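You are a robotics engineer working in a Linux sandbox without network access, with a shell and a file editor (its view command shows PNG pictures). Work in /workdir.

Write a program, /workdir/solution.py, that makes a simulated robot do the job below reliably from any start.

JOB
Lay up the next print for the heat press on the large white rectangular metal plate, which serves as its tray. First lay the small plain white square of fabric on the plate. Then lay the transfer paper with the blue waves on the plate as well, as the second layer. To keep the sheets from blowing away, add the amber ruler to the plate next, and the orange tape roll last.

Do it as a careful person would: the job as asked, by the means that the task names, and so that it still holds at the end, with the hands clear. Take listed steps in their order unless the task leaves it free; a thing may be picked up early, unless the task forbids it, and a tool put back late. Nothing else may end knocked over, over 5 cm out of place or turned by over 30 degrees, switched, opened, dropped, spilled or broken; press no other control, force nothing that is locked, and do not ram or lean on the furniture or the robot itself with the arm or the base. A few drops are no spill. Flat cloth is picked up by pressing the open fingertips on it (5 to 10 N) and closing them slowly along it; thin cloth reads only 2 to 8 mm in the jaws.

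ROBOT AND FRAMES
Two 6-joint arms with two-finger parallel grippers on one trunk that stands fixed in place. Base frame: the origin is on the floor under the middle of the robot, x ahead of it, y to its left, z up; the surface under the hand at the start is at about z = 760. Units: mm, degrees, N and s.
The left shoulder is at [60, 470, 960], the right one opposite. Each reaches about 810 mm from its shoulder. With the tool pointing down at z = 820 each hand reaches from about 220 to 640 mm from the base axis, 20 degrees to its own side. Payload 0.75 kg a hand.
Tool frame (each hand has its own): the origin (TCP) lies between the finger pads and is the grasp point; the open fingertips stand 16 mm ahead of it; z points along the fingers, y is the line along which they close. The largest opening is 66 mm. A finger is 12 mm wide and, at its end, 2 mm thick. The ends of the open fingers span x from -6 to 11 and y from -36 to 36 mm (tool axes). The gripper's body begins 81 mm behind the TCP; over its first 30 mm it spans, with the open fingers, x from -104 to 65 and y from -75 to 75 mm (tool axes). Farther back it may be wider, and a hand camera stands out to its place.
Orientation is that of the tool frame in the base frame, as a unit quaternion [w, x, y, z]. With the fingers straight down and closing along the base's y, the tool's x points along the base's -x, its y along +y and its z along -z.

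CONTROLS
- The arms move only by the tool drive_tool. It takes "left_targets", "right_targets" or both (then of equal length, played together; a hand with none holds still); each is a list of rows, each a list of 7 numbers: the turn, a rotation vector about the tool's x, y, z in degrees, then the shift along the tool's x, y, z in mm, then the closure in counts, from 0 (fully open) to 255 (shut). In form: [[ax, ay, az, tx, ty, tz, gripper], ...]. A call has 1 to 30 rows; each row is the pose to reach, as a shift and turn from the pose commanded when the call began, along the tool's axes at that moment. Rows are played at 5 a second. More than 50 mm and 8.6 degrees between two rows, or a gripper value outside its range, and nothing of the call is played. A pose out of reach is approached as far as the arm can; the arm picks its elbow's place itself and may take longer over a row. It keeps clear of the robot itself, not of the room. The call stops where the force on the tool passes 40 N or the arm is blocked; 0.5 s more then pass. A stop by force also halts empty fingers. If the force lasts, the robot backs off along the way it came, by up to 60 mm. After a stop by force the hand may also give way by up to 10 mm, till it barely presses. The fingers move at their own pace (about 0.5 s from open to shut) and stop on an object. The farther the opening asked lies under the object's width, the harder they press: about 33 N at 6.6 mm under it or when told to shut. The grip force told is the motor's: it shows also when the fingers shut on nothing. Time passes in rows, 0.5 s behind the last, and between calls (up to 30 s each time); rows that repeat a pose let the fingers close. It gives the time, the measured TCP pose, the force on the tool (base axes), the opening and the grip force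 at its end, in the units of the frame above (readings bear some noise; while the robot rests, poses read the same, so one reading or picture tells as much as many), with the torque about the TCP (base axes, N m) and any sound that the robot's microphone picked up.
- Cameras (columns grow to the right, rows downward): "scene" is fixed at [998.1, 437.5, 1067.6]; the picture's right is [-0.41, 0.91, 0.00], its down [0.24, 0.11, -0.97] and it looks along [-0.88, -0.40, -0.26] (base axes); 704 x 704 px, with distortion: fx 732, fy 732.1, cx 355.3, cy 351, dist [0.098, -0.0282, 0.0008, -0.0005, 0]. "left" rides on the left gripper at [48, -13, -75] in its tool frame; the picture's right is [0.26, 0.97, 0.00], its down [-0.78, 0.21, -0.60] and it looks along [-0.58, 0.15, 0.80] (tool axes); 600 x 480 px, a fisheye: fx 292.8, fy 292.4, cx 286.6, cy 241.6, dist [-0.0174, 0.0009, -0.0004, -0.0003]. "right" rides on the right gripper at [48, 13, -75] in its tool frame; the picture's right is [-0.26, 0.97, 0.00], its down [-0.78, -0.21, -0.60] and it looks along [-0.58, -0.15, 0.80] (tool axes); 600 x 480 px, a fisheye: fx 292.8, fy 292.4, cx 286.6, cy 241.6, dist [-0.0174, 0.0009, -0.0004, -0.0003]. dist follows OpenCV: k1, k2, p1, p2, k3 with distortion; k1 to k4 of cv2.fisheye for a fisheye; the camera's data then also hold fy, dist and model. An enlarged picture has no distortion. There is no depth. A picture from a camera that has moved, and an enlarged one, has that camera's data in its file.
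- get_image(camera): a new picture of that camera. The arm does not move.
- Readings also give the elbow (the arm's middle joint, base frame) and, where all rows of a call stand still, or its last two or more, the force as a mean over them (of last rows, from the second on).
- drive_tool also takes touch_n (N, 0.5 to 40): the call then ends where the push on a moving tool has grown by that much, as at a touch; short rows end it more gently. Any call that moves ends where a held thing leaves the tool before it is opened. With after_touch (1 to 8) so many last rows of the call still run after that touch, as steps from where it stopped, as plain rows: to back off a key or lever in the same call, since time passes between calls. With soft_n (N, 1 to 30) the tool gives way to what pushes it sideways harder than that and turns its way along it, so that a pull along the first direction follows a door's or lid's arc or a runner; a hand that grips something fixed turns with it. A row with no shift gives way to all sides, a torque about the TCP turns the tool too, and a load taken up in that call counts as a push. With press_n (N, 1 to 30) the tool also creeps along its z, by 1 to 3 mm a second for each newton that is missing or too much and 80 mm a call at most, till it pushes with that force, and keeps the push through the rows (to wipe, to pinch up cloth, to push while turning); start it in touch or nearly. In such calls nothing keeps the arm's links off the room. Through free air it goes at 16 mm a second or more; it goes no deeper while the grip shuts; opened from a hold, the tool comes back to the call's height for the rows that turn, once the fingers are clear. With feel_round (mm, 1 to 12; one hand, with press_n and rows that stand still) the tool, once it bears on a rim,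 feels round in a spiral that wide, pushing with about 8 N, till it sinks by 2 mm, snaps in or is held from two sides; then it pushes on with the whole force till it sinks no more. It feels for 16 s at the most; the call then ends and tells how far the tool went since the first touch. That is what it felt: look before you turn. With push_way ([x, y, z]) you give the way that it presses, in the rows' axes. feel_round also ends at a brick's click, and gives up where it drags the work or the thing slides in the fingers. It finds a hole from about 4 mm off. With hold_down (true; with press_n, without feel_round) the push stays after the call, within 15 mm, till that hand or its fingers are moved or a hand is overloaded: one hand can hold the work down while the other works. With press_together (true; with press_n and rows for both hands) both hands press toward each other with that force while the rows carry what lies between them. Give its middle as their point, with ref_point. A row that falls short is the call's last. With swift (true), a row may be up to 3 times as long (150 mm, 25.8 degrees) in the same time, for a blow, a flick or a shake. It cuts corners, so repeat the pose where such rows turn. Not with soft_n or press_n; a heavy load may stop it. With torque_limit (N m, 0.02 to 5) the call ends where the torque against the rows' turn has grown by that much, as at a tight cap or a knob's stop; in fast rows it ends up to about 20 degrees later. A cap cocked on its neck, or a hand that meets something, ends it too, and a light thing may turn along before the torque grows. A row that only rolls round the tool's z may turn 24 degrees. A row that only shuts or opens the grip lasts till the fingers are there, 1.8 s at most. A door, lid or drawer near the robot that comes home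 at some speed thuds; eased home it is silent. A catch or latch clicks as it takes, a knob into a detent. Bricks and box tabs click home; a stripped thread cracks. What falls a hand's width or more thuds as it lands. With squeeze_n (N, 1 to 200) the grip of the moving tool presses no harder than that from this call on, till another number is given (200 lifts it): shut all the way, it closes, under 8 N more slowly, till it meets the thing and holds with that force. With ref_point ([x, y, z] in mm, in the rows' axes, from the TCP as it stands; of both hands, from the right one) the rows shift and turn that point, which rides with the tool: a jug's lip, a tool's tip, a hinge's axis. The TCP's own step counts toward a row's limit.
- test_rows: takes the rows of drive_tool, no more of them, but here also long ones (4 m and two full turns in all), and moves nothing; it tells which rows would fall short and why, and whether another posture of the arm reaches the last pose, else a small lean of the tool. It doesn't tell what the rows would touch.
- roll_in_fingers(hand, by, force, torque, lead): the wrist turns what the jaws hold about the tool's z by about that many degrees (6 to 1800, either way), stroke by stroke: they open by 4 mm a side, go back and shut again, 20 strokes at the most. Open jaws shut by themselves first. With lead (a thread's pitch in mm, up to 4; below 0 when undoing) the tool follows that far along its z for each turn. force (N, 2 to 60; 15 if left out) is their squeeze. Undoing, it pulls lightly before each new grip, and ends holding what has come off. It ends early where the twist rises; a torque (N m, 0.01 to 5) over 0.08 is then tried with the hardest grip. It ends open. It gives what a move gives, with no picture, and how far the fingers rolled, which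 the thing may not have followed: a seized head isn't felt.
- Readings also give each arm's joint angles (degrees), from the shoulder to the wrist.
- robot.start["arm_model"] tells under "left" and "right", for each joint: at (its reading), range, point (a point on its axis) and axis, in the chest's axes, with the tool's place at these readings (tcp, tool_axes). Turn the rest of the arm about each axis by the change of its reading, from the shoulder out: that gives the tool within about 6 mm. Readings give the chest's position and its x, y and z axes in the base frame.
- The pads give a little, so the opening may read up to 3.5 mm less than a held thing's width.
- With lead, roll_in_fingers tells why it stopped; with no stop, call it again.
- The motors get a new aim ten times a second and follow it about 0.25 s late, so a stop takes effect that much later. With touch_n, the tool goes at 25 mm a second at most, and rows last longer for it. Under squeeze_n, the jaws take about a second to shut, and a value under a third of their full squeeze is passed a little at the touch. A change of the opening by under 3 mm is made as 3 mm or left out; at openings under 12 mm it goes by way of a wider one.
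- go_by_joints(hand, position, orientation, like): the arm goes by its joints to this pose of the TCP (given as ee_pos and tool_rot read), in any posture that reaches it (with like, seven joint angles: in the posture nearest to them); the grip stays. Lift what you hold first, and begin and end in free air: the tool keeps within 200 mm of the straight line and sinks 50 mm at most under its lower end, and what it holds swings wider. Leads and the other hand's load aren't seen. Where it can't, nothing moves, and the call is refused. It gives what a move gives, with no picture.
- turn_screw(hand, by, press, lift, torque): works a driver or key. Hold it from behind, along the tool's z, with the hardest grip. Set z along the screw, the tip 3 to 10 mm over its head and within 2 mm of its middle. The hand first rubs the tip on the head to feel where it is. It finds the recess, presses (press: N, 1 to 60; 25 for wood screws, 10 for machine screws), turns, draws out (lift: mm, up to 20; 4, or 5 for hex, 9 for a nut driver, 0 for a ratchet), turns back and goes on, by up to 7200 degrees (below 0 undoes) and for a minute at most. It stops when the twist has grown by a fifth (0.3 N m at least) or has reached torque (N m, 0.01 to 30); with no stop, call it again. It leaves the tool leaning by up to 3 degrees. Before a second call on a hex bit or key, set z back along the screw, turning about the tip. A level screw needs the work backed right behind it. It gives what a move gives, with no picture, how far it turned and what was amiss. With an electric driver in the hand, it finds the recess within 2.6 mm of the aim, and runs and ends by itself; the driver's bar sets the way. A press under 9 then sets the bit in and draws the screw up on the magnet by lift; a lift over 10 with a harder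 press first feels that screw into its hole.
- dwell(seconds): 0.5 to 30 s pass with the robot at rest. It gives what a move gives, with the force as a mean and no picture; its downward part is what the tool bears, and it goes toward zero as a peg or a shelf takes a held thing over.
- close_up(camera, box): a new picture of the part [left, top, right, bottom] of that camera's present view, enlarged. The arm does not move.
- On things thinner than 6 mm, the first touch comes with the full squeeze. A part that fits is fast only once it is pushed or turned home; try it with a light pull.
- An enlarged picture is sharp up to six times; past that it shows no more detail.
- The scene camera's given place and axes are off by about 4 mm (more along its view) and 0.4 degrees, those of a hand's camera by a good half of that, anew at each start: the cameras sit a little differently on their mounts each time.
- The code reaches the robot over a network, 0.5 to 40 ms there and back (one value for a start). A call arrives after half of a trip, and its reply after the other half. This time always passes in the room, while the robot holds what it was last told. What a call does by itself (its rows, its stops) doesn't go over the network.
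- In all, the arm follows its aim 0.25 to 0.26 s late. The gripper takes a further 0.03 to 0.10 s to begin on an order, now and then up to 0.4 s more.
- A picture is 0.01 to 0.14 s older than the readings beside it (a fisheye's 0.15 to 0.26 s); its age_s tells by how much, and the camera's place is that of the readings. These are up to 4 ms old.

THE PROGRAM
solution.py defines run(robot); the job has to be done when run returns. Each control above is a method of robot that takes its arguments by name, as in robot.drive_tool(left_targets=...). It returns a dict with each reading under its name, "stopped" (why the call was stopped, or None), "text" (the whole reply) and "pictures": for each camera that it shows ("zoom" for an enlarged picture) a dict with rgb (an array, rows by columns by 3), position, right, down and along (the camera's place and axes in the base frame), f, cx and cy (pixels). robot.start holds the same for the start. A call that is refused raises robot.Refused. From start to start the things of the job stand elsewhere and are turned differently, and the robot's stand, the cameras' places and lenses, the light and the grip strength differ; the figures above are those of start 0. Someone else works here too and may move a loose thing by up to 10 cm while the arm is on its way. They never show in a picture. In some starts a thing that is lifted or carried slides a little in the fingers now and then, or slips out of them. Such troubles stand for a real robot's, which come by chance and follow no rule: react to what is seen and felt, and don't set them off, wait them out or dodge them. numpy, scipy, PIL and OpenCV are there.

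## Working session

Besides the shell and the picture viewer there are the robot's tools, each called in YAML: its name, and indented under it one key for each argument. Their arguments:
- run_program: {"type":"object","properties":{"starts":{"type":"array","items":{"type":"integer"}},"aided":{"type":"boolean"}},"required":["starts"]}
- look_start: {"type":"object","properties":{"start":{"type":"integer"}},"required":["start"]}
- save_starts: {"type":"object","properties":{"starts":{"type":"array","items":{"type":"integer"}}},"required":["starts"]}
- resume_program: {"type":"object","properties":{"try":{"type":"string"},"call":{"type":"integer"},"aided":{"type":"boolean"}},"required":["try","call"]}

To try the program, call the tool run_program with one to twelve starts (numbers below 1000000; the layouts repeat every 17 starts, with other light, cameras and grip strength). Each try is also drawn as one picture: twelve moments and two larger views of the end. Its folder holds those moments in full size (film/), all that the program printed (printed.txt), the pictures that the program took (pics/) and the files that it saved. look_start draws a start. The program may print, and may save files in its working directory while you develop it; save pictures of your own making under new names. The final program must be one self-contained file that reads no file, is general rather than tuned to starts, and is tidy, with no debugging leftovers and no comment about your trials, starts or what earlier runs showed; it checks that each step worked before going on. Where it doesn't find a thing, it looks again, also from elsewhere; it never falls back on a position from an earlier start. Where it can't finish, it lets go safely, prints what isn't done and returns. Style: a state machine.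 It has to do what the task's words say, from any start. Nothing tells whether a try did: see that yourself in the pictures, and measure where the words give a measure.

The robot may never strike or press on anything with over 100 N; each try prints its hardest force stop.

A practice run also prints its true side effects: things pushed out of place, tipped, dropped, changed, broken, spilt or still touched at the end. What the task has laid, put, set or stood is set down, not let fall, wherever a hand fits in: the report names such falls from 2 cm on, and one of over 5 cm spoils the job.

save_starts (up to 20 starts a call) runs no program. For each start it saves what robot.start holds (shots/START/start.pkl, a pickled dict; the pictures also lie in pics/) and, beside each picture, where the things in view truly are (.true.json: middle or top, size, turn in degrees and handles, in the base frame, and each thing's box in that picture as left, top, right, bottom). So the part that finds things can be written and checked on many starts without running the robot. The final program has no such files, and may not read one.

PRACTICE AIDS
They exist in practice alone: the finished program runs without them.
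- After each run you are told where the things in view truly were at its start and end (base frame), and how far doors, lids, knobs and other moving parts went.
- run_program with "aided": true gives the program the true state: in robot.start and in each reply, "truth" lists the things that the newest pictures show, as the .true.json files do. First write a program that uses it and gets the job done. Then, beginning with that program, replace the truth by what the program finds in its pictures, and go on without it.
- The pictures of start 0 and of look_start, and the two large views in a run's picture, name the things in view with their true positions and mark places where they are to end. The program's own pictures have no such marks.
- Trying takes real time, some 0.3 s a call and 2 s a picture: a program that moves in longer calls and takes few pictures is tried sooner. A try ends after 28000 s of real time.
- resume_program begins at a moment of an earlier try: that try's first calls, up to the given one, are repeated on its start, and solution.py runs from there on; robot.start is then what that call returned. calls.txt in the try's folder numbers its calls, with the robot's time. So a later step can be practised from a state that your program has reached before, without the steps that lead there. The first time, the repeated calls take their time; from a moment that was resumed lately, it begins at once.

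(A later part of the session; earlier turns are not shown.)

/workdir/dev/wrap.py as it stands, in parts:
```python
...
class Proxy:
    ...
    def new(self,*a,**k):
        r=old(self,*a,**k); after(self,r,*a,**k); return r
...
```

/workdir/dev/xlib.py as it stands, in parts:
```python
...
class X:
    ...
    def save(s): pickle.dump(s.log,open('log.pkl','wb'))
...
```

```bash
cd /workdir && ls runs | tail -8 && ls runs/010_start3 runs/010_start3/film && cat runs/010_start3/out.txt | cut -c1-230 | sed -n 1,200p
```

```text
009_start0
009_start15
009_start2
009_start9
010_start0
010_start2
010_start3
010_start4
runs/010_start3:
calls.txt
clutter.png
film
film.png
log.pkl
out.txt
pics
printed.txt
solution.py
v000_left.jpg
v000_right.jpg
v000_scene.jpg
v001_scene.jpg
v004_left.jpg
v006_left.jpg
v008_left.jpg
v010_left.jpg
v012_left.jpg
v014_left.jpg
v016_left.jpg
v018_left.jpg
v021_left.jpg
v029_left.jpg
v037_left.jpg
v039_left.jpg
v041_left.jpg
v046_left.jpg
v049_left.jpg
v057_left.jpg
v064_left.jpg
v066_left.jpg
v068_left.jpg
v069_scene.jpg
v072_left.jpg
v074_left.jpg
v076_left.jpg
v078_left.jpg
v086_left.jpg
v096_left.jpg
v098_left.jpg
v100_left.jpg
v102_left.jpg
v109_left.jpg
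v116_left.jpg

runs/010_start3/film:
00_0s.png
01_17s.png
02_31s.png
03_56s.png
04_75s.png
05_88s.png
06_116s.png
07_131s.png
08_150s.png
09_181s.png
10_207s.png
11_236s.png
  0    look r fab[12, 10] wav[11, 4] | unk ['pla', 'oth', 'rul', 'tap'] (288.4 40.5 h136.4 y-1.1 l-1.0 r1.94)
  0    look l pla[-3, -2] oth[3, -10] tap[3, -2] | unk ['rul'] (364.0 453.9 h185.4 y-0.7 l0.9 r0.57)
  0    look s pla[5, 2] fab[7, 0] wav[7, -1] tap[5, 3] | unk ['rul'] 
  1    look s pla[5, 2] fab[7, -1] wav[7, -1] tap[5, 4] | unk ['rul'] 
  2    move r (330.0 -400.0 h220.0 y15.0 l5.0 r0.00) err -0.9 0.1 h-2.9 y0.1 r1.23 w65.9
  3    move l (404.9 147.1 h210.0 y-30.3 l0.0 r0.00) err 0.9 1.2 h-6.5 y0.1 r0.48 w65.9
  4    look l pla[6, 1] wav[7, -1] oth[4, 2] tap[5, 2] | unk ['rul'] (402.2 145.7 h206.9 y-30.0 l-0.6 r0.21)
  5    move l (324.5 96.5 h210.0 y-38.4 l0.0 r0.00) err -2.6 -1.9 h-11.9 y-0.1 r0.73 w65.9
  6    look l pla[7, 0] fab[7, -1] wav[7, 0] oth[6, 1] tap[6, 1] | unk ['rul'] (322.1 93.7 h197.5 y-38.7 l-1.9 r0.82)
  7    move l (491.2 104.7 h210.0 y-28.1 l4.0 r0.00) err 0.6 -1.2 h-4.5 y-0.0 r-0.18 w65.9
  8    look l pla[7, 0] fab[7, 0] wav[7, 0] oth[6, 1] | unk ['rul'] (490.8 101.9 h203.9 y-28.0 l3.9 r-0.12)
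  9    move l (325.4 328.1 h210.0 y-19.8 l0.0 r0.00) err -0.2 2.4 h4.2 y0.1 r-0.48 w65.9
 10    look l pla[7, 0] wav[7, 0] tap[7, 1] rul[7, 3] | unk [] (325.4 330.3 h214.7 y-19.6 l0.3 r-0.36)
 11    move l (398.0 212.5 h210.0 y-26.2 l0.0 r0.00) err -2.1 3.9 h0.6 y-0.1 r0.05 w65.9
 12    look l pla[7, 0] wav[7, 0] oth[7, 1] rul[7, 2] tap[6, 1] | unk [] (396.2 216.2 h210.3 y-26.3 l0.0 r-0.00)
 12 SURVEY -> FIND 
 12 FIND -> APPROACH fabric square left grip [0.0, 0.0] y180 o28 lean 30/20 berth [0.0, 0.0, 0.0] tw -42/-70
 13    move l (497.1 -40.4 h95.0 y274.0 l30.0 r0.00) err 0.6 -1.0 h-9.0 y-0.1 r-0.53 w28.0
 14    look l fab[7, 0] wav[7, 1] | unk [] (495.8 -42.8 h85.8 y-86.2 l29.3 r-0.75)
 15    move l (495.2 -16.5 h40.0 y273.9 l30.0 r0.00) err -3.8 3.6 h-23.0 y-0.1 r-1.40 w28.0
 16    look l fab[6, 0] wav[7, 1] | unk ['rul'] (491.0 -13.1 h17.1 y-86.2 l28.4 r-1.57)
 17    move l (496.1 -33.7 h10.3 y274.0 l30.0 r0.00) err 0.5 -1.4 h-3.1 y-0.1 r-0.14 w28.0
 18    look l fab[7, 0] wav[7, 1] | unk ['rul', 'tap'] (496.3 -35.3 h7.1 y-86.2 l29.8 r-0.16)
 18 APPROACH -> GRASP 
 19    move l (496.4 -37.2 h4.0 y274.0 l30.0 r0.00) err 1.2 -0.1 h-1.7 y-0.2 r0.01 w28.0
 20    press [8.0] {} (503.2 -49.7 h2.6 y-85.4 l31.5 r0.98) w 28.1 ff 0.3 F [-18.8, 19.5, 12.1]
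 21    look l wav[7, 1] | unk ['fab', 'rul', 'tap'] (503.1 -49.6 h2.5 y-85.4 l31.5 r0.98)
 21       T fab at 496 -54 y-86 onplate -236 -199 y15 open 1.00 top 1 cz [1, 1, 1, 1]
 22    press [8.0] {'rows': 2, 'roll': -0.98} (503.0 -50.8 h2.3 y-85.5 l31.6 r0.17) w 28.0 ff 0.0 F [-16.0, 16.3, 13.1]
 23    press [8.0] {'rows': 2, 'roll': -0.17} (503.0 -50.9 h2.3 y-85.5 l31.7 r0.25) w 28.0 ff 0.1 F [-1.2, 3.5, 12.7]
 24    press [8.0] {'rows': 2, 'roll': -0.25} (502.9 -51.4 h2.4 y-85.5 l31.8 r0.14) w 27.9 ff 0.0 F [-17.1, 17.1, 11.5]
 25    press [8.0, 0.0] {} (501.9 -53.2 h2.5 y-85.5 l32.2 r0.05) w 1.8 ff 33.1 F [-13.3, 13.7, 12.1]
 26    ease [] {} (505.2 -55.4 h11.2 y-86.0 l32.3 r1.04) w 1.7 ff 33.2 F [-20.1, 19.2, 3.0]
 27    move l (505.2 -55.4 h70.0 y-86.0 l32.3 r1.04) err -1.9 1.7 h-8.9 y0.4 r-0.70 w1.7
 27 GRASP -> CARRY 
 28    move l (352.7 215.5 h70.0 y258.8 l20.0 r0.00) err 0.8 -3.0 h4.7 y-0.1 r0.41 w1.7
 29    look l  | unk ['fab', 'rul', 'tap'] (353.4 212.5 h74.7 y-101.3 l20.9 r0.41)
 29       T fab at 344 219 y-108 onplate 3 3 y-7 open 0.28 top 88 cz [50, 30, 30, 49]
 29 CARRY -> LAY 
 30    move l (352.7 215.5 h45.0 y258.8 l20.0 r0.00) err 0.9 0.8 h2.1 y0.2 r0.43 w1.7
 31    move l (353.2 218.0 h7.0 y258.8 l20.0 r0.00) err -0.9 0.3 h0.4 y-0.3 r0.56 w1.7
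 32    press [2.0] {} (351.8 218.3 h5.5 y-101.4 l19.9 r0.38) w 1.7 ff 32.9 F [-3.2, 3.4, 7.6]
 33    press [2.0, 28.0] {'rows': 6} (351.9 217.6 h3.8 y-101.2 l20.1 r0.36) w 27.9 ff 0.1 F [-7.4, 4.6, 7.9]
 34    ease [] {} (352.5 217.0 h4.2 y-101.7 l19.8 r0.68) w 28.0 ff 0.0 F [-4.8, 4.2, -1.1]
 35    move l (352.5 217.0 h95.0 y-101.7 l19.8 r0.68) err -0.3 -0.5 h-1.4 y-0.2 r0.04 w28.0
 35 LAY -> CHECK 
 36    move l (362.6 210.1 h170.0 y-28.7 l0.0 r0.00) err -0.0 0.6 h0.7 y0.3 r0.48 w65.9
 37    look l pla[7, 0] wav[7, 1] oth[6, 2] rul[7, 3] tap[7, 1] | unk [] (362.8 210.4 h170.7 y-28.4 l0.0 r0.46)
 37       T fab at 344 216 y-102 onplate 1 3 y-1 open 1.00 top 7 cz [2, 2, 2, 2]
 37 CHECK -> FIND 
 37 FIND -> APPROACH wave transfer left grip [-42.0, 0.0] y270 o44 lean 0/0 berth [0.0, 0.0, 0.0] tw -33/32
 38    move l (335.2 -35.6 h95.0 y265.0 l0.0 r0.60) err 2.1 0.6 h-5.1 y0.3 r-0.16 w44.0
 39    look l wav[6, 1] | unk [] (337.5 -35.4 h89.7 y-94.8 l-0.5 r0.39)
 40    move l (334.9 -35.3 h40.0 y264.9 l0.0 r0.60) err -2.2 2.3 h-12.3 y-0.3 r-0.64 w44.0
 41    look l wav[6, 1] | unk [] (332.7 -33.0 h27.9 y-95.3 l-1.0 r-0.08)
 45    move l (334.9 -35.2 h9.5 y265.0 l0.0 r0.60) err -1.9 2.0 h-4.0 y0.3 r-0.25 w44.0
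 46    look l wav[6, 2] | unk [] (332.5 -32.7 h5.3 y-94.6 l-0.2 r0.30)
 46 APPROACH -> GRASP 
 47    move l (335.1 -35.2 h4.0 y264.5 l0.0 r0.60) err -1.1 2.2 h-0.9 y-0.1 r-0.12 w44.0
 48    press [8.0] {} (336.6 -36.4 h-0.8 y-95.7 l0.4 r1.07) w 44.0 ff 0.0 F [-5.4, 8.8, 12.1]
 49    look l wav[5, 3] | unk [] (335.6 -34.7 h-1.4 y-95.7 l0.5 r1.06)
 50    press [8.0] {'rows': 2, 'roll': -0.46} (336.1 -35.4 h-1.2 y-95.6 l0.5 r0.82) w 43.8 ff 0.0 F [-10.5, 15.7, 10.5]
 51    press [8.0] {'rows': 2, 'roll': -0.22} (336.2 -35.5 h-1.2 y-95.6 l0.5 r0.82) w 43.7 ff 0.1 F [-10.0, 16.3, 11.5]
 52    press [8.0] {'rows': 2, 'roll': -0.22} (336.3 -35.6 h-1.2 y-95.6 l0.6 r0.74) w 43.7 ff 0.2 F [-9.2, 15.4, 11.2]
 53    press [8.0, 0.0] {} (340.6 -36.0 h-1.1 y-95.7 l1.0 r1.01) w 3.5 ff 3.8 F [3.3, -2.2, 12.3]
 54    ease [] {} (339.0 -38.9 h-0.8 y-95.6 l1.7 r0.80) w 1.4 ff 32.8 F [11.5, -20.3, -3.2]
 55    move l (339.0 -38.9 h85.0 y-95.6 l1.7 r0.80) err -1.1 -1.4 h1.3 y-0.1 r0.17 w1.4
 55 GRASP -> CARRY 
 56    move l (348.8 195.9 h85.0 y348.8 l0.0 r0.00) err 0.2 -3.1 h4.0 y-0.3 r-1.00 w1.5
 57    look l pla[7, 0] oth[6, 2] rul[7, 4] tap[6, 1] | unk [] (349.3 192.1 h89.4 y-11.5 l0.4 r-1.05)
 57       T wav at 348 217 y-15 onplate 2 -1 y-4 open 0.83 top 101 cz [89, 97, 46, 63]
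 57 CARRY -> LAY 
 58    move l (351.5 209.6 h50.0 y348.9 l0.0 r0.00) err -0.1 -1.9 h4.1 y0.3 r-0.90 w1.5
 59    move l (348.8 196.0 h7.0 y348.9 l0.0 r0.00) err 0.6 0.7 h-2.1 y0.0 r-0.09 w1.5
 60    press [2.0] {} (351.0 195.4 h2.2 y-11.1 l0.4 r-0.17) w 1.5 ff 32.8 F [-7.8, 7.6, 6.9]
 61    ease [17.5] {} (353.3 193.5 h3.2 y-10.9 l0.8 r-0.37) w 17.5 ff 0.1 F [-5.5, 5.4, -0.6]
 62    move l (353.3 193.5 h95.0 y-10.9 l0.8 r-0.37) err 1.3 -1.1 h-0.2 y0.1 r-0.14 w17.5
 62 LAY -> CHECK 
 63    move l (362.6 210.0 h170.0 y-28.7 l0.0 r0.00) err -1.5 -0.5 h2.6 y0.2 r0.14 w65.9
 64    look l pla[7, 0] oth[6, 2] rul[7, 3] tap[6, 1] | unk [] (361.2 209.4 h172.4 y-28.5 l-0.2 r0.18)
 64       T wav at 356 225 y-12 onplate 12 -7 y-1 open 1.00 top 15 cz [4, 4, 4, 5]
 64 CHECK -> FIND 
 64 FIND -> APPROACH ruler left grip [0.0, 0.0] y0 o48 lean 0/0 berth [0.0, 47.0, 180.0] tw 43/-56
 65    move l (444.9 562.4 h95.0 y56.8 l0.0 r0.00) err 3.8 -4.3 h-2.2 y-0.3 r-1.09 w48.0
 66    look l oth[7, 2] rul[7, 3] | unk [] (448.9 558.7 h93.0 y56.4 l-1.1 r-0.99)
 67    move l (444.7 561.5 h40.0 y56.5 l0.0 r0.00) err 0.7 0.5 h-2.6 y0.3 r0.19 w48.0
 68    look l  | unk ['rul'] (445.4 562.0 h37.4 y56.8 l-0.3 r0.19)
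 68       T rul at 392 601 y-124 onplate 388 28 y-23 z [0, 3] tilt 0
 68 APPROACH -> FIND 
 69    look s pla[6, 1] tap[7, 1] | unk ['rul'] 
 69       T rul at 365 626 y-124 onplate 407 60 y-23 z [0, 3] tilt 0
 70    move l (445.3 562.2 h95.0 y56.8 l-0.3 r0.20) err -1.3 -0.9 h-5.8 y-0.0 r0.76 w65.9
 71    move l (450.2 562.8 h210.0 y9.4 l0.0 r0.00) err 0.6 -0.4 h-0.6 y0.4 r-0.31 w65.9
 72    look l oth[7, 2] rul[6, 2] | unk [] (450.9 563.2 h209.5 y9.8 l0.0 r-0.24)
 72 FIND -> APPROACH ruler left grip [0.0, 0.0] y0 o48 lean 0/0 berth [0.0, 47.0, 180.0] tw 29/-56
 73    move l (371.2 627.8 h95.0 y56.2 l0.0 r0.00) err 0.2 -2.1 h1.4 y-0.3 r-0.20 w48.0
 74    look l oth[7, 2] rul[6, 2] | unk [] (371.4 625.3 h96.7 y55.9 l0.1 r-0.17)
 75    move l (370.9 627.7 h40.0 y56.1 l0.0 r0.00) err 0.7 0.3 h1.5 y0.2 r-0.17 w48.0
 76    look l rul[6, 2] | unk [] (371.7 627.9 h41.4 y56.3 l-0.0 r-0.17)
 77    move l (370.9 627.8 h12.0 y56.2 l0.0 r0.00) err -1.1 1.0 h-0.7 y0.2 r-0.19 w48.0
 78    look l rul[6, 2] | unk [] (369.8 628.7 h11.5 y56.3 l-0.1 r-0.18)
 78 APPROACH -> GRASP 
 79    move l (370.7 627.7 h4.0 y56.2 l0.0 r0.00) err 0.5 0.9 h-0.5 y0.3 r-0.07 w48.0
 80    press [2.0] {} (371.5 628.3 h-0.4 y56.3 l0.5 r-0.13) w 47.7 ff 0.1 F [0.5, 0.7, 7.4]
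 81    press [2.0, 0.0] {'rows': 4} (371.8 627.9 h-0.4 y56.5 l0.4 r-0.23) w 26.7 ff 32.7 F [-0.5, 1.5, 6.6]
 82    ease [] {} (371.8 628.3 h0.0 y56.5 l0.3 r-0.03) w 26.7 ff 32.5 F [-2.9, -1.7, -2.8]
 83    move l (371.8 628.3 h25.0 y56.5 l0.3 r-0.03) err 1.2 1.0 h1.3 y0.0 r0.06 w26.7
 83 GRASP -> CARRY 
 85    move l (306.3 225.4 h25.0 y258.9 l0.0 r0.00) err 0.3 1.4 h-2.7 y-0.1 r-0.44 w26.7
 86    look l pla[6, 1] | unk [] (306.9 227.2 h22.0 y-101.2 l-0.4 r-0.46)
 86       T rul at 301 226 y78 onplate 2 46 y-1 z [21, 27] tilt 1
 86 CARRY -> LAY 
 90    move l (306.1 225.2 h16.0 y258.9 l0.0 r0.00) err -2.4 1.4 h-0.9 y0.1 r-0.10 w26.7
 91    move l (306.1 225.2 h7.0 y258.9 l0.0 r0.00) err 2.1 -0.8 h1.9 y0.0 r0.01 w26.7
 92    press [2.0] {} (309.5 223.2 h2.4 y-101.1 l0.4 r0.34) w 26.7 ff 32.3 F [-6.0, 6.3, 9.3]
 93    ease [42.7] {} (312.7 220.9 h3.5 y-101.2 l0.5 r0.84) w 42.8 ff 0.1 F [-4.7, 5.3, -0.8]
 94    move l (312.7 220.9 h95.0 y-101.2 l0.5 r0.84) err -0.8 -0.5 h-1.8 y0.1 r-0.02 w42.8
 94 LAY -> CHECK 
 95    move l (362.1 210.7 h170.0 y-28.7 l0.0 r0.00) err -1.0 -0.8 h1.7 y-0.1 r-0.34 w65.8
 96    look l pla[7, 1] oth[6, 2] rul[7, 1] tap[6, 2] | unk [] (361.0 209.9 h171.8 y-28.8 l0.1 r-0.38)
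 96       T rul at 306 221 y78 onplate -2 40 y-1 z [1, 7] tilt 5
 96 CHECK -> FIND 
 96 FIND -> APPROACH tape roll left grip [7.0, 41.0] y-10 o32 lean 0/0 berth [0.0, -18.0, 260.0] tw -8/2
 97    move l (345.2 465.8 h95.0 y-9.6 l0.0 r0.00) err -1.6 -4.4 h0.2 y0.1 r-0.83 w31.8
 98    look l oth[6, 2] rul[7, 0] tap[6, 2] | unk ['pla'] (343.4 462.5 h94.7 y-9.6 l0.1 r-0.74)
 99    move l (345.6 465.8 h40.0 y-9.9 l0.0 r0.00) err -1.4 0.5 h-1.7 y0.2 r-0.38 w31.8
100    look l oth[6, 2] tap[6, 2] | unk ['pla'] (344.3 466.1 h38.3 y-9.8 l-0.2 r-0.38)
101    move l (345.6 465.8 h21.0 y-9.9 l0.0 r0.00) err -1.1 1.8 h-1.8 y-0.4 r0.07 w31.8
102    look l oth[6, 2] tap[7, 2] | unk ['pla'] (344.6 467.7 h19.1 y-10.2 l0.0 r0.06)
102 APPROACH -> GRASP 
103    move l (345.7 465.7 h4.0 y-9.8 l0.0 r0.00) err 0.2 -1.1 h-0.5 y0.3 r0.01 w31.8
104    press [2.0] {} (346.1 464.1 h-0.5 y-9.6 l0.2 r0.01) w 31.6 ff 0.0 F [0.5, 0.3, 8.4]
105    press [2.0, 0.0] {'rows': 4} (345.7 462.7 h-0.4 y-9.5 l0.1 r-0.11) w 7.1 ff 33.2 F [-3.2, -2.7, 7.9]
106    ease [] {} (346.0 462.8 h-0.3 y-9.6 l0.1 r0.22) w 7.1 ff 32.9 F [-3.5, 0.4, 0.0]
107    move l (346.0 462.8 h27.0 y-9.6 l0.1 r0.22) err 1.7 -0.9 h-1.1 y0.0 r-0.18 w7.1
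107 GRASP -> CARRY 
108    move l (392.2 247.9 h27.0 y328.9 l0.0 r0.00) err 2.9 4.3 h0.3 y-0.1 r0.69 w7.1
109    look l oth[6, 2] | unk ['pla'] (395.1 252.1 h26.9 y-31.2 l-0.2 r0.66)
109       T tap at 366 216 y-67 onplate 5 -19 y34 z [27, 40] tilt 0
109 CARRY -> LAY 
110    move l (392.3 247.9 h16.0 y328.9 l0.0 r0.00) err -0.3 -0.5 h0.2 y0.1 r0.45 w7.1
111    move l (392.3 247.9 h7.0 y328.9 l0.0 r0.00) err -0.8 -1.4 h-0.2 y-0.2 r0.12 w7.1
112    press [2.0] {} (391.3 245.3 h2.3 y-31.3 l0.3 r-0.07) w 7.1 ff 33.2 F [2.9, -1.1, 9.3]
113    ease [23.1] {} (391.3 245.5 h2.4 y-31.3 l0.3 r-0.07) w 23.1 ff 0.1 F [0.7, 0.3, -0.4]
114    move l (391.3 245.5 h95.0 y-31.3 l0.3 r-0.07) err 0.6 -0.4 h-2.3 y-0.1 r0.01 w23.1
114 LAY -> CHECK 
115    move l (362.7 210.2 h170.0 y-28.7 l0.0 r0.00) err 0.6 0.3 h2.7 y-0.3 r-0.07 w65.8
116    look l oth[6, 2] rul[6, 1] tap[7, 0] | unk ['pla'] (363.5 210.8 h173.1 y-28.9 l0.2 r-0.10)
116       T tap at 358 205 y-64 onplate -8 -14 y37 z [2, 19] tilt 2
116 CHECK -> FIND 
116 FIND -> FINISH 
117    move l (330.0 480.0 h220.0 y-15.0 l5.0 r0.00) err -0.7 0.0 h0.3 y0.0 r-1.03 w65.8
117 FINISH -> DONE 
117 END pla at 346 215 y79 onplate 0 0 y0 z [0, 1] tilt 0
117 END fab at 348 204 y-106 onplate -10 -4 y-5 open 1.00 top 3 cz [2, 2, 2, 2]
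117 END wav at 356 218 y-11 onplate 5 -9 y-0 open 1.00 top 8 cz [2, 1, 1, 1]
117 END rul at 277 227 y78 onplate -1 70 y-1 z [0, 5] tilt 177
117 END tap at 358 205 y-64 onplate -8 -14 y37 z [2, 19] tilt 2
117 left [-0.1  0.2 -0.4 -0.4 -1.2  1. ] [-0.42  2.4   0.86 -0.13 -0.21 -0.03]
117 right [-0.6 -0.   0.2  1.8 -2.2  3. ] [ 0.31 -0.45  0.11 -0.04 -0.01  0.03]
```

```bash
cd /workdir && ls runs/010_start3/pics | tail -12 && cat dev/mont.py && python - <<'E'
import cv2,numpy as np,glob
fs=sorted(glob.glob('runs/010_start3/pics/*left.png'))
print(fs)
E
```

```text
119_left.json
119_left.png
121_left.json
121_left.png
123_left.json
123_left.png
125_left.json
125_left.png
134_left.json
134_left.png
142_left.json
142_left.png
import sys,glob
from PIL import Image,ImageDraw
# mont.py run cols w name...
run=sys.argv[1]; cols=int(sys.argv[2]); w=int(sys.argv[3]); fs=[]
for n in sys.argv[4:]: fs+=sorted(glob.glob(f'{run}/pics/{n}*.png'))
ims=[Image.open(f).convert('RGB') for f in fs]
hh=int(w*0.8)
W=Image.new('RGB',(cols*w,-(-len(ims)//cols)*hh))
for i,(f,im) in enumerate(zip(fs,ims)):
    im.thumbnail((w,hh)) if im.width>=w or im.height>=hh else None
    ImageDraw.Draw(im).text((3,3),f.split('/')[-1],fill=(255,255,0)); W.paste(im,((i%cols)*w,(i//cols)*hh))
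W.save('dev/m.png')
['runs/010_start3/pics/000_left.png', 'runs/010_start3/pics/005_left.png', 'runs/010_start3/pics/007_left.png', 'runs/010_start3/pics/010_left.png', 'runs/010_start3/pics/012_left.png', 'runs/010_start3/pics/015_left.png', 'runs/010_start3/pics/017_left.png', 'runs/010_start3/pics/020_left.png', 'runs/010_start3/pics/022_left.png', 'runs/010_start3/pics/026_left.png', 'runs/010_start3/pics/036_left.png', 'runs/010_start3/pics/047_left.png', 'runs/010_start3/pics/049_left.png', 'runs/010_start3/pics/052_left.png', 'runs/010_start3/pics/058_left.png', 'runs/010_start3/pics/062_left.png', 'runs/010_start3/pics/072_left.png', 'runs/010_start3/pics/081_left.png', 'runs/010_start3/pics/083_left.png', 'runs/010_start3/pics/086_left.png', 'runs/010_start3/pics/090_left.png', 'runs/010_start3/pics/093_left.png', 'runs/010_start3/pics/095_left.png', 'runs/010_start3/pics/097_left.png', 'runs/010_start3/pics/107_left.png', 'runs/010_start3/pics/119_left.png', 'runs/010_start3/pics/121_left.png', 'runs/010_start3/pics/123_left.png', 'runs/010_start3/pics/125_left.png', 'runs/010_start3/pics/134_left.png', 'runs/010_start3/pics/142_left.png']
```

```bash
cd /workdir && python dev/mont.py runs/010_start3 3 600 047_left 081_left 107_left 119_left 134_left 142_left
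```

```text
(no output)
```

View /workdir/dev/m.png

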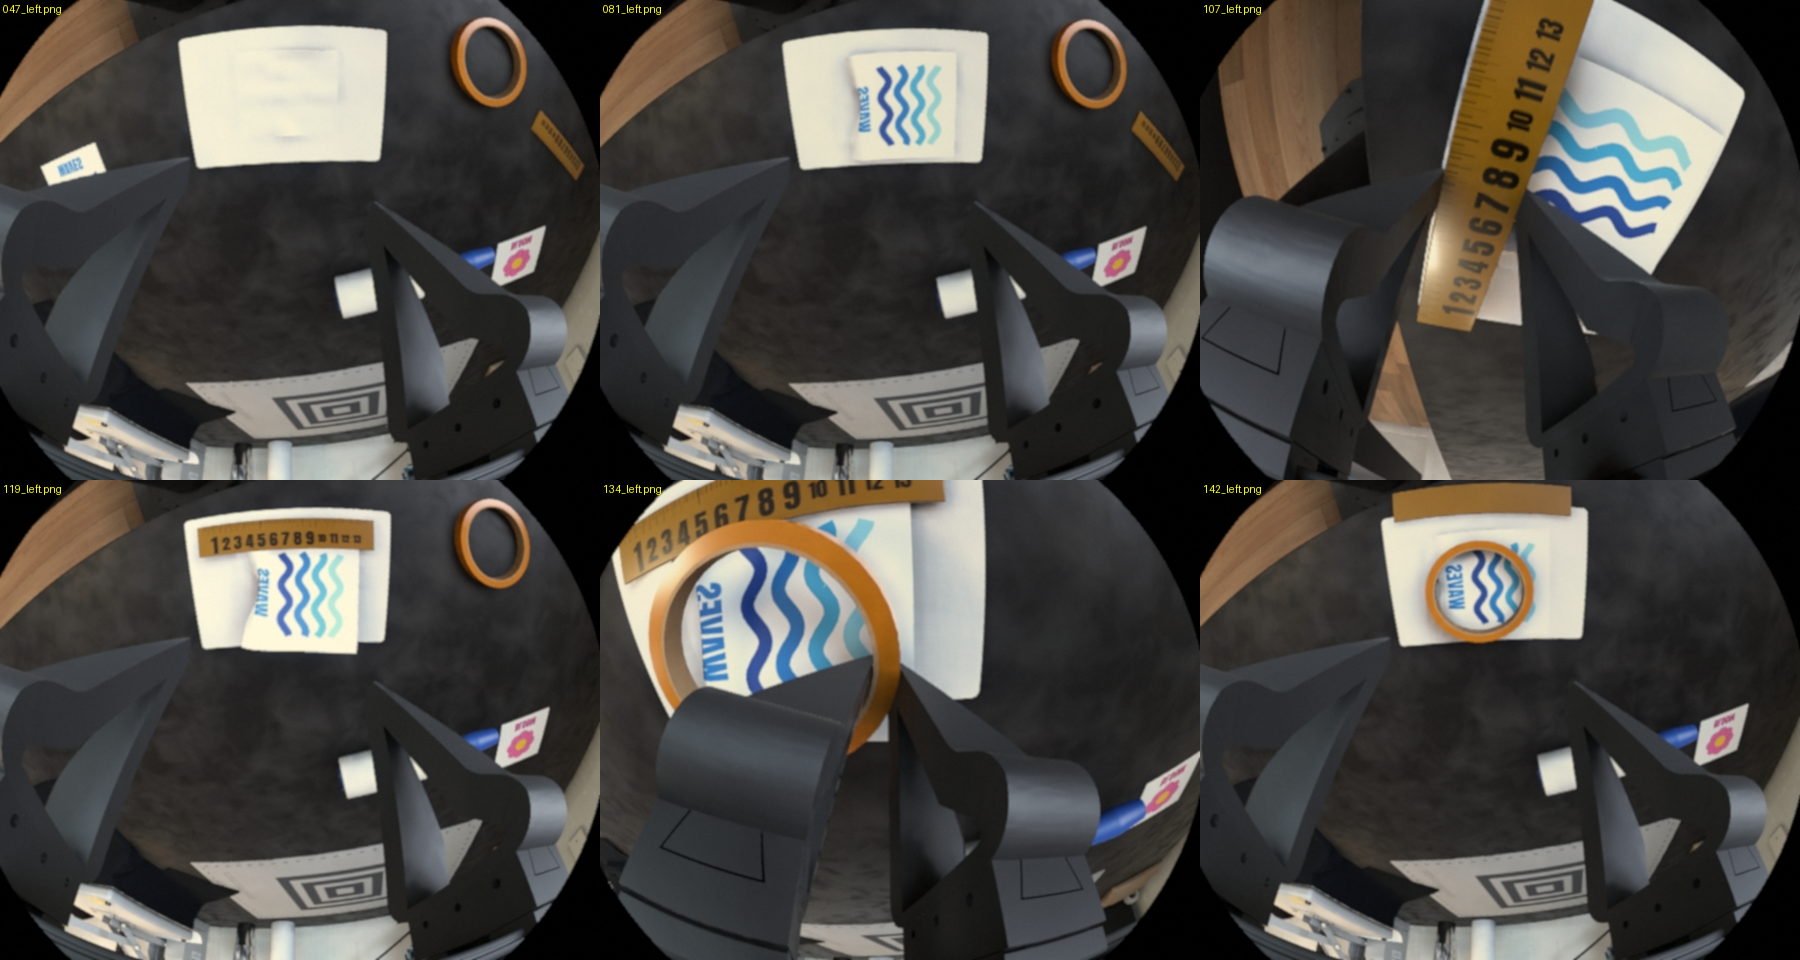

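```bash
cd /workdir && python - <<'E'
from PIL import Image
import glob
fs=sorted(glob.glob('runs/010_start3/film/*.png'))
print([ (f,Image.open(f).size) for f in fs])
ims=[Image.open(f).convert('RGB') for f in fs[8:12]]
w,h=ims[0].size
W=Image.new('RGB',(2*w,2*h))
for i,im in enumerate(ims): W.paste(im,((i%2)*w,(i//2)*h))
W.save('dev/m.png')
E
```

```text
[('runs/010_start3/film/00_0s.png', (640, 400)), ('runs/010_start3/film/01_17s.png', (640, 400)), ('runs/010_start3/film/02_31s.png', (640, 400)), ('runs/010_start3/film/03_56s.png', (640, 400)), ('runs/010_start3/film/04_75s.png', (640, 400)), ('runs/010_start3/film/05_88s.png', (640, 400)), ('runs/010_start3/film/06_116s.png', (640, 400)), ('runs/010_start3/film/07_131s.png', (640, 400)), ('runs/010_start3/film/08_150s.png', (640, 400)), ('runs/010_start3/film/09_181s.png', (640, 400)), ('runs/010_start3/film/10_207s.png', (640, 400)), ('runs/010_start3/film/11_236s.png', (640, 400))]
```

View /workdir/dev/m.png

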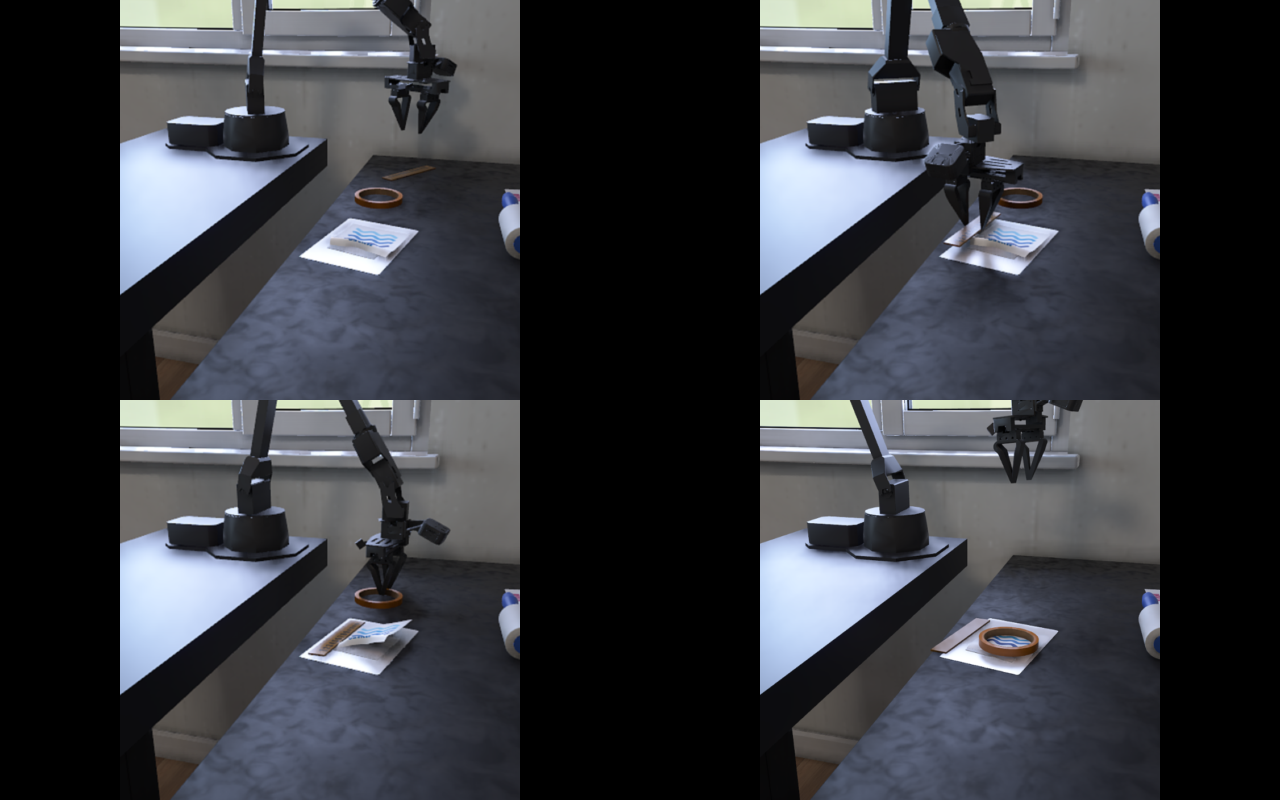

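```bash
cd /workdir && for s in 4 2; do echo == $s; grep -E "press|ease|STOP| T |APPROACH [a-z]|END|RECOVER" runs/010_start$s/out.txt | cut -c1-150 | grep -v "'rows': 2" ; done | head -110
```

```text
== 4
  3 FIND -> APPROACH fabric square right grip [0.0, 0.0] y270 o28 lean 0/0 berth [0.0, 0.0, 180.0] tw -36/61
 14    press [8.0] {} (442.8 -137.1 h-1.0 y4.2 l0.7 r0.37) w 28.2 ff 0.2 F [-0.1, -1.6, 12.1]
 19    press [8.0, 0.0] {} (442.2 -136.9 h-1.9 y4.2 l1.0 r-0.05) w 1.8 ff 32.5 F [-5.8, -5.5, 11.9]
 20    ease [] {} (444.2 -135.0 h0.4 y4.2 l1.1 r0.06) w 1.8 ff 32.8 F [-7.7, -8.1, -2.0]
 24       T fab at 337 19 y47 onplate 2 -1 y15 open 0.29 top 83 cz [41, 39, 42, 38]
 27    press [2.0] {} (338.0 21.0 h0.4 y-238.1 l-0.2 r-0.04) w 1.8 ff 32.8 F [-0.2, 0.5, 7.8]
 28    press [2.0, 28.0] {'rows': 6} (338.4 19.9 h0.7 y-238.1 l-0.4 r0.16) w 28.2 ff 0.1 F [-11.9, -18.8, 6.8]
 29    ease [] {} (339.0 21.8 h0.7 y-238.2 l0.0 r-0.28) w 28.2 ff 0.1 F [11.1, 21.1, 1.0]
 32       T fab at 347 23 y47 onplate -9 1 y16 open 0.81 top 19 cz [2, 2, 2, 9]
 32 FIND -> APPROACH wave transfer right grip [-42.0, 0.0] y90 o44 lean 0/0 berth [0.0, 0.0, 0.0] tw 28/60
 40    press [8.0] {} (280.7 -132.4 h-0.8 y85.6 l0.8 r-0.65) w 43.8 ff 0.0 F [0.3, 3.0, 12.4]
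 42    press [8.0, 0.0] {} (282.5 -133.8 h-1.0 y85.6 l0.8 r-0.90) w 1.5 ff 33.1 F [0.4, -2.0, 13.0]
 43    ease [] {} (281.8 -132.9 h-0.8 y85.6 l0.8 r-0.82) w 1.5 ff 33.0 F [0.8, -1.8, -1.6]
 46       T wav at 344 23 y-64 onplate -7 -1 y-5 open 0.82 top 99 cz [85, 94, 46, 54]
 49    press [2.0] {} (324.0 13.5 h1.8 y-237.8 l0.4 r-0.45) w 1.5 ff 33.1 F [0.5, 0.4, 7.7]
 50    ease [17.5] {} (323.8 13.2 h2.7 y-237.8 l0.4 r-0.19) w 17.4 ff 0.1 F [4.0, 8.1, -0.7]
 53       T wav at 353 29 y-60 onplate -17 -2 y-1 open 1.00 top 21 cz [11, 14, 1, 1]
 53 FIND -> APPROACH ruler left grip [0.0, 0.0] y0 o48 lean 0/0 berth [0.0, 47.0, 180.0] tw 62/-89
 64    press [2.0] {} (416.1 235.7 h-3.6 y29.3 l-0.1 r-0.15) w 48.3 ff 0.7 F [-6.1, 3.9, 7.3]
 65    press [2.0, 0.0] {'rows': 4} (417.2 236.0 h-3.5 y29.6 l0.1 r-0.31) w 27.0 ff 32.7 F [-8.0, 6.1, 6.9]
 66    ease [] {} (418.5 234.8 h-3.2 y29.7 l0.4 r-0.73) w 26.7 ff 32.4 F [1.1, -0.6, -2.1]
 70       T rul at 314 59 y32 onplate 1 -47 y1 z [27, 32] tilt 1
 76    press [2.0] {} (316.2 59.0 h-1.0 y-147.9 l0.2 r0.68) w 26.7 ff 32.3 F [-0.3, 1.0, 9.6]
 77    ease [42.7] {} (316.4 58.9 h-0.7 y-147.9 l0.1 r0.71) w 42.9 ff 0.0 F [-0.1, 0.1, 0.5]
 81       T rul at 316 58 y31 onplate -0 -45 y0 z [1, 7] tilt 5
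 81 FIND -> APPROACH tape roll left grip [21.0, 36.0] y-30 o32 lean 0/0 berth [0.0, -16.0, 300.0] tw 9/-4
 89    press [2.0] {} (270.1 308.1 h-2.0 y-28.2 l-0.1 r0.26) w 31.8 ff 0.2 F [0.6, -0.7, 15.1]
 90    press [2.0, 0.0] {'rows': 4} (269.5 307.5 h-2.2 y-28.0 l-0.0 r0.04) w 6.6 ff 33.0 F [-0.9, -2.7, 8.7]
 91    ease [] {} (270.3 307.5 h-2.0 y-28.1 l-0.2 r0.12) w 6.6 ff 32.9 F [-6.7, 5.7, -2.1]
 94       T tap at 347 9 y-2 onplate -2 13 y-33 z [25, 39] tilt 1
100    press [2.0] {} (386.0 26.9 h0.6 y-58.2 l0.8 r0.28) w 6.6 ff 32.8 F [-2.1, 3.4, 8.5]
101    ease [22.6] {} (386.7 25.5 h1.9 y-58.2 l1.0 r0.14) w 22.8 ff 0.1 F [-9.2, 12.8, -2.3]
104       T tap at 349 5 y-3 onplate -1 17 y-34 z [3, 17] tilt 1
105 END pla at 339 19 y211 onplate 0 0 y0 z [0, 1] tilt 0
105 END fab at 357 16 y49 onplate -14 12 y18 open 0.86 top 6 cz [2, 2, 2, 3]
105 END wav at 361 24 y-53 onplate -21 6 y6 open 1.00 top 8 cz [1, 1, 1, 1]
105 END rul at 319 58 y30 onplate -3 -44 y-1 z [1, 6] tilt 4
105 END tap at 349 5 y-3 onplate -1 17 y-34 z [3, 17] tilt 1
== 2
 10 FIND -> APPROACH fabric square right grip [0.0, 0.0] y270 o28 lean 15/40 berth [0.0, 0.0, 180.0] tw -40/50
 21    press [8.0] {} (502.5 -86.5 h-0.7 y3.8 l16.1 r0.24) w 28.0 ff 0.3 F [-15.7, -15.0, 11.9]
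 26    press [8.0, 0.0] {} (505.5 -85.0 h-4.0 y3.7 l16.6 r-0.04) w 2.1 ff 24.5 F [-11.0, -12.0, 12.2]
 27    ease [] {} (508.3 -84.1 h-3.6 y3.7 l17.0 r0.52) w 1.8 ff 23.7 F [13.3, 15.2, -4.5]
 30       T fab at 526 62 y-14 onplate 14 12 y-14 open 0.31 top 96 cz [35, 34, 55, 55]
 33    STOP stopped in row 3 (right hand): the force on the tool passed its limit at 40 N (the readings are from after the
 35    press [2.0] {} (516.6 42.7 h-3.4 y-269.8 l39.4 r0.78) w 1.8 ff 24.5 F [-9.7, -9.0, 6.6]
 36    press [2.0, 28.0] {'rows': 6} (516.7 45.3 h-3.2 y-269.9 l40.0 r0.65) w 28.3 ff 0.0 F [-6.3, -6.6, 5.8]
 37    ease [] {} (520.4 48.4 h10.2 y-269.9 l40.5 r0.22) w 28.3 ff 0.0 F [-3.7, -3.6, 1.8]
 38    STOP stopped in row 4 (right hand): the force on the tool passed its limit at 40 N (the readings are from after the
 40    STOP stopped in row 4 (right hand): the force on the tool passed its limit at 40 N (the readings are from after the
 41       T fab at 514 52 y22 onplate 2 2 y22 open 0.93 top 14 cz [2, 7, 2, 2]
 41 FIND -> APPROACH wave transfer left grip [0.0, 42.0] y180 o44 lean 15/15 berth [0.0, 0.0, 90.0] tw -33/-50
 42    STOP stopped in row 4 (right hand): the force on the tool passed its limit at 40 N (the readings are from after the
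 53    press [8.0] {} (339.1 -97.5 h-4.7 y-95.5 l15.5 r1.12) w 43.8 ff 0.1 F [-9.3, 19.9, 12.3]
 58    press [8.0, 0.0] {} (340.9 -99.9 h-4.6 y-95.4 l16.3 r0.44) w 1.4 ff 33.7 F [-5.7, 12.3, 10.9]
 59    ease [] {} (341.3 -100.7 h-4.8 y-95.5 l16.6 r0.65) w 1.4 ff 32.9 F [16.4, -27.1, -1.4]
 62       T wav at 395 -76 y-94 onplate -117 -126 y-4 open 0.80 top 110 cz [101, 99, 70, 57]
 78    press [2.0] {} (412.4 -51.3 h126.2 y-93.5 l20.0 r3.05) w 1.4 ff 33.1 F [12.8, -16.7, 0.9]
 79    ease [17.4] {} (413.2 -53.7 h140.1 y-93.2 l21.1 r4.12) w 17.5 ff 0.1 F [21.2, -25.7, 2.0]
 83       T wav at 469 -37 y-77 onplate -43 -87 y13 open 1.00 top 13 cz [4, 0, 0, 3]
 83 FIND -> APPROACH ruler left grip [0.0, 0.0] y180 o48 lean 5/5 berth [0.0, 47.0, 180.0] tw -66/40
 92    press [2.0] {} (592.9 217.3 h-3.6 y-90.2 l5.0 r0.54) w 48.3 ff 1.7 F [-16.2, 9.1, 7.0]
 93    press [2.0, 0.0] {'rows': 4} (592.5 216.8 h-3.7 y-90.1 l4.9 r0.45) w 26.9 ff 32.4 F [-5.8, 3.8, 7.4]
 94    ease [] {} (594.2 215.8 h-3.4 y-90.1 l5.1 r0.86) w 26.9 ff 32.7 F [0.9, -0.9, -1.0]
 98       T rul at 514 96 y0 onplate 2 46 y0 z [30, 34] tilt 0
101    press [2.0] {} (520.0 93.3 h-1.0 y-0.2 l4.6 r-0.05) w 26.9 ff 33.4 F [-9.7, 7.5, 7.2]
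102    ease [42.9] {} (520.4 92.5 h-1.0 y-0.2 l5.2 r-0.51) w 42.7 ff 0.0 F [22.3, -17.9, -1.4]
105       T rul at 510 95 y0 onplate -2 45 y0 z [1, 6] tilt 2
105 FIND -> APPROACH tape roll left grip [-21.0, -36.0] y330 o32 lean 10/10 berth [0.0, -16.0, 300.0] tw 9/-46
114    press [2.0] {} (482.0 138.2 h-2.6 y-28.9 l10.7 r-0.33) w 31.8 ff 0.3 F [-10.6, 7.1, 8.1]
115    press [2.0, 0.0] {'rows': 4} (484.8 138.0 h-2.7 y-28.5 l10.9 r-0.32) w 8.8 ff 5.5 F [-6.7, 6.4, 7.9]
116    ease [] {} (487.2 135.2 h-0.5 y-28.7 l11.5 r-0.49) w 8.8 ff 5.4 F [-8.7, 6.4, -0.9]
119       T tap at 510 37 y-26 onplate -2 -13 y-26 z [26, 41] tilt 1
125    press [2.0] {} (479.5 30.7 h-0.3 y-90.4 l10.4 r0.28) w 8.8 ff 4.9 F [-7.2, 8.9, 7.0]
126    ease [24.8] {} (480.4 29.7 h-0.3 y-90.2 l10.6 r0.60) w 24.8 ff 0.1 F [12.7, -11.0, -0.8]
129       T tap at 512 36 y-27 onplate 0 -14 y-27 z [3, 15] tilt 0
130 END pla at 512 50 y0 onplate 0 0 y0 z [0, 1] tilt 0
130 END fab at 502 42 y20 onplate -10 -8 y20 open 1.00 top 4 cz [2, 2, 2, 2]
130 END wav at 467 -41 y-76 onplate -45 -91 y14 open 1.00 top 13 cz [4, 0, 0, 3]
130 END rul at 511 96 y-2 onplate -1 46 y-2 z [1, 6] tilt 177
130 END tap at 512 36 y-27 onplate 0 -14 y-27 z [3, 15] tilt 0
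```

```bash
cd /workdir && python - <<'E'
import json,glob,numpy as np,pickle
for s in range(17):
    T={}
    for f in glob.glob(f'shots/{s}/pics/*.true.json')+glob.glob(f'shots/{s}/*.true.json'):
        d=json.load(open(f)); d=d if isinstance(d,list) else d.get('things',d)
        for t in d: T[t['name']]=t
    st=pickle.load(open(f'shots/{s}/start.pkl','rb'))
    sh={h:np.array(st['arm_model'][h]['point'][1])+st['chest position'] for h in('left','right')}
    o=[]
    for n,t in sorted(T.items()):
        c=np.array(t.get('centre') or t.get('top'))[:2]
        d=[np.linalg.norm(c-sh[h][:2]) for h in sh]
        o.append('%s(%d,%d y%d) %d/%d'%(n.split()[-1][:3] if 'transfer' not in n else n[:3],*c,t.get('yaw',0),*d))
    print(s,' '.join(o))
print(sh)
E
```

```text
0 rul(454,289 y92) 433/855 pat(440,-140 y0) 718/503 pla(339,118 y104) 449/650 flo(570,420 y0) 512/1025 rol(335,309 y-4) 318/826 rol(523,204 y-86) 533/817 rol(526,150 y0) 565/775 wav(320,-140 y0) 663/420
1 rul(435,509 y-166) 376/1048 pat(490,-40 y0) 667/608 pla(401,129 y114) 482/689 flo(620,520 y0) 562/1137 rol(356,376 y-86) 310/896 rol(573,322 y-86) 533/943 rol(576,268 y0) 554/900 wav(370,-40 y0) 596/530
2 rul(582,220 y-90) 578/865 pat(490,-90 y0) 706/573 pla(512,50 y-90) 617/688 flo(620,470 y0) 560/1094 rol(489,180 y37) 517/778 rol(685,110 y-86) 721/852 rol(688,56 y0) 752/819 wav(370,-90 y0) 640/490
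3 rul(438,559 y-124) 388/1096 pat(490,-40 y0) 667/607 pla(346,215 y-11) 383/742 flo(620,520 y0) 562/1137 rol(332,423 y-46) 275/933 rol(573,329 y-86) 531/949 rol(576,275 y0) 551/906 wav(370,-40 y0) 596/529
4 rul(416,234 y-151) 427/789 pat(440,-140 y0) 718/503 pla(339,19 y122) 530/563 flo(570,420 y0) 512/1025 rol(255,268 y37) 280/763 rol(523,106 y-86) 588/739 rol(526,52 y0) 626/699 wav(320,-140 y0) 663/420
5 rul(440,492 y-42) 380/1034 pat(490,-40 y0) 667/608 pla(389,114 y82) 484/670 flo(620,520 y0) 562/1137 rol(395,283 y-12) 383/824 rol(573,247 y-86) 559/881 rol(576,193 y0) 585/840 wav(370,-40 y0) 596/530
6 rul(498,255 y-80) 487/846 pat(490,-40 y0) 667/608 pla(367,104 y72) 477/650 flo(620,520 y0) 562/1137 rol(351,292 y173) 341/815 rol(616,160 y-86) 636/840 rol(619,106 y0) 666/802 wav(370,-40 y0) 596/530
7 rul(437,456 y-33) 377/999 pat(440,-40 y0) 636/573 pla(385,150 y74) 456/699 flo(570,520 y0) 512/1113 rol(254,387 y-177) 211/878 rol(523,225 y-86) 523/835 rol(526,171 y0) 553/792 wav(320,-40 y0) 572/502
8 rul(501,220 y-90) 506/818 pat(440,-90 y0) 676/537 pla(431,50 y-90) 560/638 flo(570,470 y0) 509/1069 rol(362,201 y175) 404/735 rol(604,110 y-86) 652/795 rol(607,56 y0) 685/758 wav(320,-90 y0) 617/460
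9 rul(425,323 y21) 393/873 pat(440,-90 y0) 676/537 pla(439,51 y81) 564/644 flo(570,470 y0) 510/1069 rol(249,213 y136) 318/708 rol(586,110 y-86) 637/783 rol(589,56 y0) 671/746 wav(320,-90 y0) 617/460
10 rul(468,295 y-19) 444/866 pat(490,-90 y0) 706/573 pla(447,50 y-90) 571/648 flo(620,470 y0) 560/1093 rol(437,181 y-81) 475/752 rol(620,110 y-86) 665/806 rol(623,56 y0) 698/770 wav(370,-90 y0) 640/490
11 rul(442,324 y-143) 408/881 pat(440,-140 y0) 718/503 pla(426,43 y89) 562/630 flo(570,420 y0) 512/1025 rol(287,267 y-113) 304/771 rol(523,153 y-86) 561/776 rol(526,99 y0) 595/735 wav(320,-140 y0) 663/420
12 rul(618,220 y-90) 611/887 pat(490,-90 y0) 705/573 pla(467,55 y-77) 581/664 flo(620,470 y0) 559/1094 rol(476,234 y-7) 478/817 rol(721,110 y-86) 752/879 rol(724,56 y0) 782/847 wav(370,-90 y0) 640/490
13 rul(370,464 y154) 310/984 pat(440,-40 y0) 636/573 pla(383,147 y76) 456/696 flo(570,520 y0) 512/1113 rol(287,307 y104) 279/809 rol(523,232 y-86) 520/840 rol(526,178 y0) 549/798 wav(320,-40 y0) 572/502
14 rul(544,170 y-90) 569/802 pat(440,-140 y0) 718/503 pla(474,0 y-90) 626/626 flo(570,420 y0) 512/1025 rol(440,186 y-70) 474/758 rol(647,60 y-86) 716/790 rol(650,6 y0) 750/758 wav(320,-140 y0) 663/420
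15 rul(447,232 y-178) 454/801 pat(440,-140 y0) 718/503 pla(320,19 y162) 520/553 flo(570,420 y0) 512/1025 rol(250,270 y-6) 275/764 rol(523,112 y-86) 585/743 rol(526,58 y0) 622/704 wav(320,-140 y0) 663/420
16 rul(497,295 y-94) 470/881 pat(490,-140 y0) 746/542 pla(297,29 y179) 500/552 rol(371,252 y-114) 379/786 rol(573,116 y-86) 623/778 rol(576,62 y0) 657/741 wav(370,-140 y0) 684/452
{'left': array([ 59.9, 469.9, 959.9]), 'right': array([  59.9, -470.1,  959.9])}
```

```bash
cd /workdir && sed -n '117,130p' runs/010_start2/calls.txt | cut -c1-170; grep -E "^1(1[7-9]|2[0-9])" runs/010_start2/out.txt | cut -c1-150; sed -n '108,116p' runs/010_start3/calls.txt | cut -c1-120
```

```text
117 211.0 s drive_tool
118 214.9 s drive_tool
119 214.9 s get_image
120 216.6 s drive_tool
121 217.9 s drive_tool
122 219.2 s drive_tool
123 220.6 s drive_tool
124 222.1 s drive_tool
125 224.7 s drive_tool
126 226.6 s drive_tool
127 229.7 s drive_tool
128 233.7 s drive_tool
129 233.7 s get_image
130 238.8 s drive_tool
117    move l (487.2 135.2 h27.0 y-28.7 l11.5 r-0.49) err 1.6 -1.7 h0.6 y-0.1 r-0.14 w8.8
117 GRASP -> CARRY 
118    move l (479.1 30.9 h27.0 y629.8 l10.0 r0.00) err -1.2 -0.0 h-3.2 y0.1 r-0.08 w8.8
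119    look l pla[9, -2] rul[9, -3] | unk ['oth'] (477.3 30.4 h24.5 y-90.1 l9.6 r-0.11)
119       T tap at 510 37 y-26 onplate -2 -13 y-26 z [26, 41] tilt 1
119 CARRY -> LAY 
123    move l (479.4 33.9 h16.0 y629.9 l10.0 r0.00) err 0.6 0.3 h0.2 y-0.4 r-0.04 w8.8
124    move l (479.4 32.4 h7.0 y629.9 l10.0 r0.00) err 0.7 -0.2 h1.6 y-0.3 r0.12 w8.8
125    press [2.0] {} (479.5 30.7 h-0.3 y-90.4 l10.4 r0.28) w 8.8 ff 4.9 F [-7.2, 8.9, 7.0]
126    ease [24.8] {} (480.4 29.7 h-0.3 y-90.2 l10.6 r0.60) w 24.8 ff 0.1 F [12.7, -11.0, -0.8]
127    move l (480.4 29.7 h95.0 y-90.2 l10.6 r0.60) err 0.1 0.5 h2.8 y-0.2 r0.24 w24.8
127 LAY -> CHECK 
128    move l (496.0 61.9 h170.0 y-29.7 l12.0 r0.00) err -1.0 2.4 h1.1 y0.3 r0.17 w66.1
129    look l pla[9, -3] rul[9, -3] tap[10, -4] | unk ['oth'] (494.4 63.6 h172.0 y-29.1 l11.6 r0.25)
129       T tap at 512 36 y-27 onplate 0 -14 y-27 z [3, 15] tilt 0
129 CHECK -> FIND 
129 FIND -> FINISH 
108 219.0 s drive_tool
109 219.0 s get_image
110 221.4 s drive_tool
111 223.0 s drive_tool
112 225.5 s drive_tool
113 227.4 s drive_tool
114 230.6 s drive_tool
115 232.5 s drive_tool
116 232.5 s get_image
```

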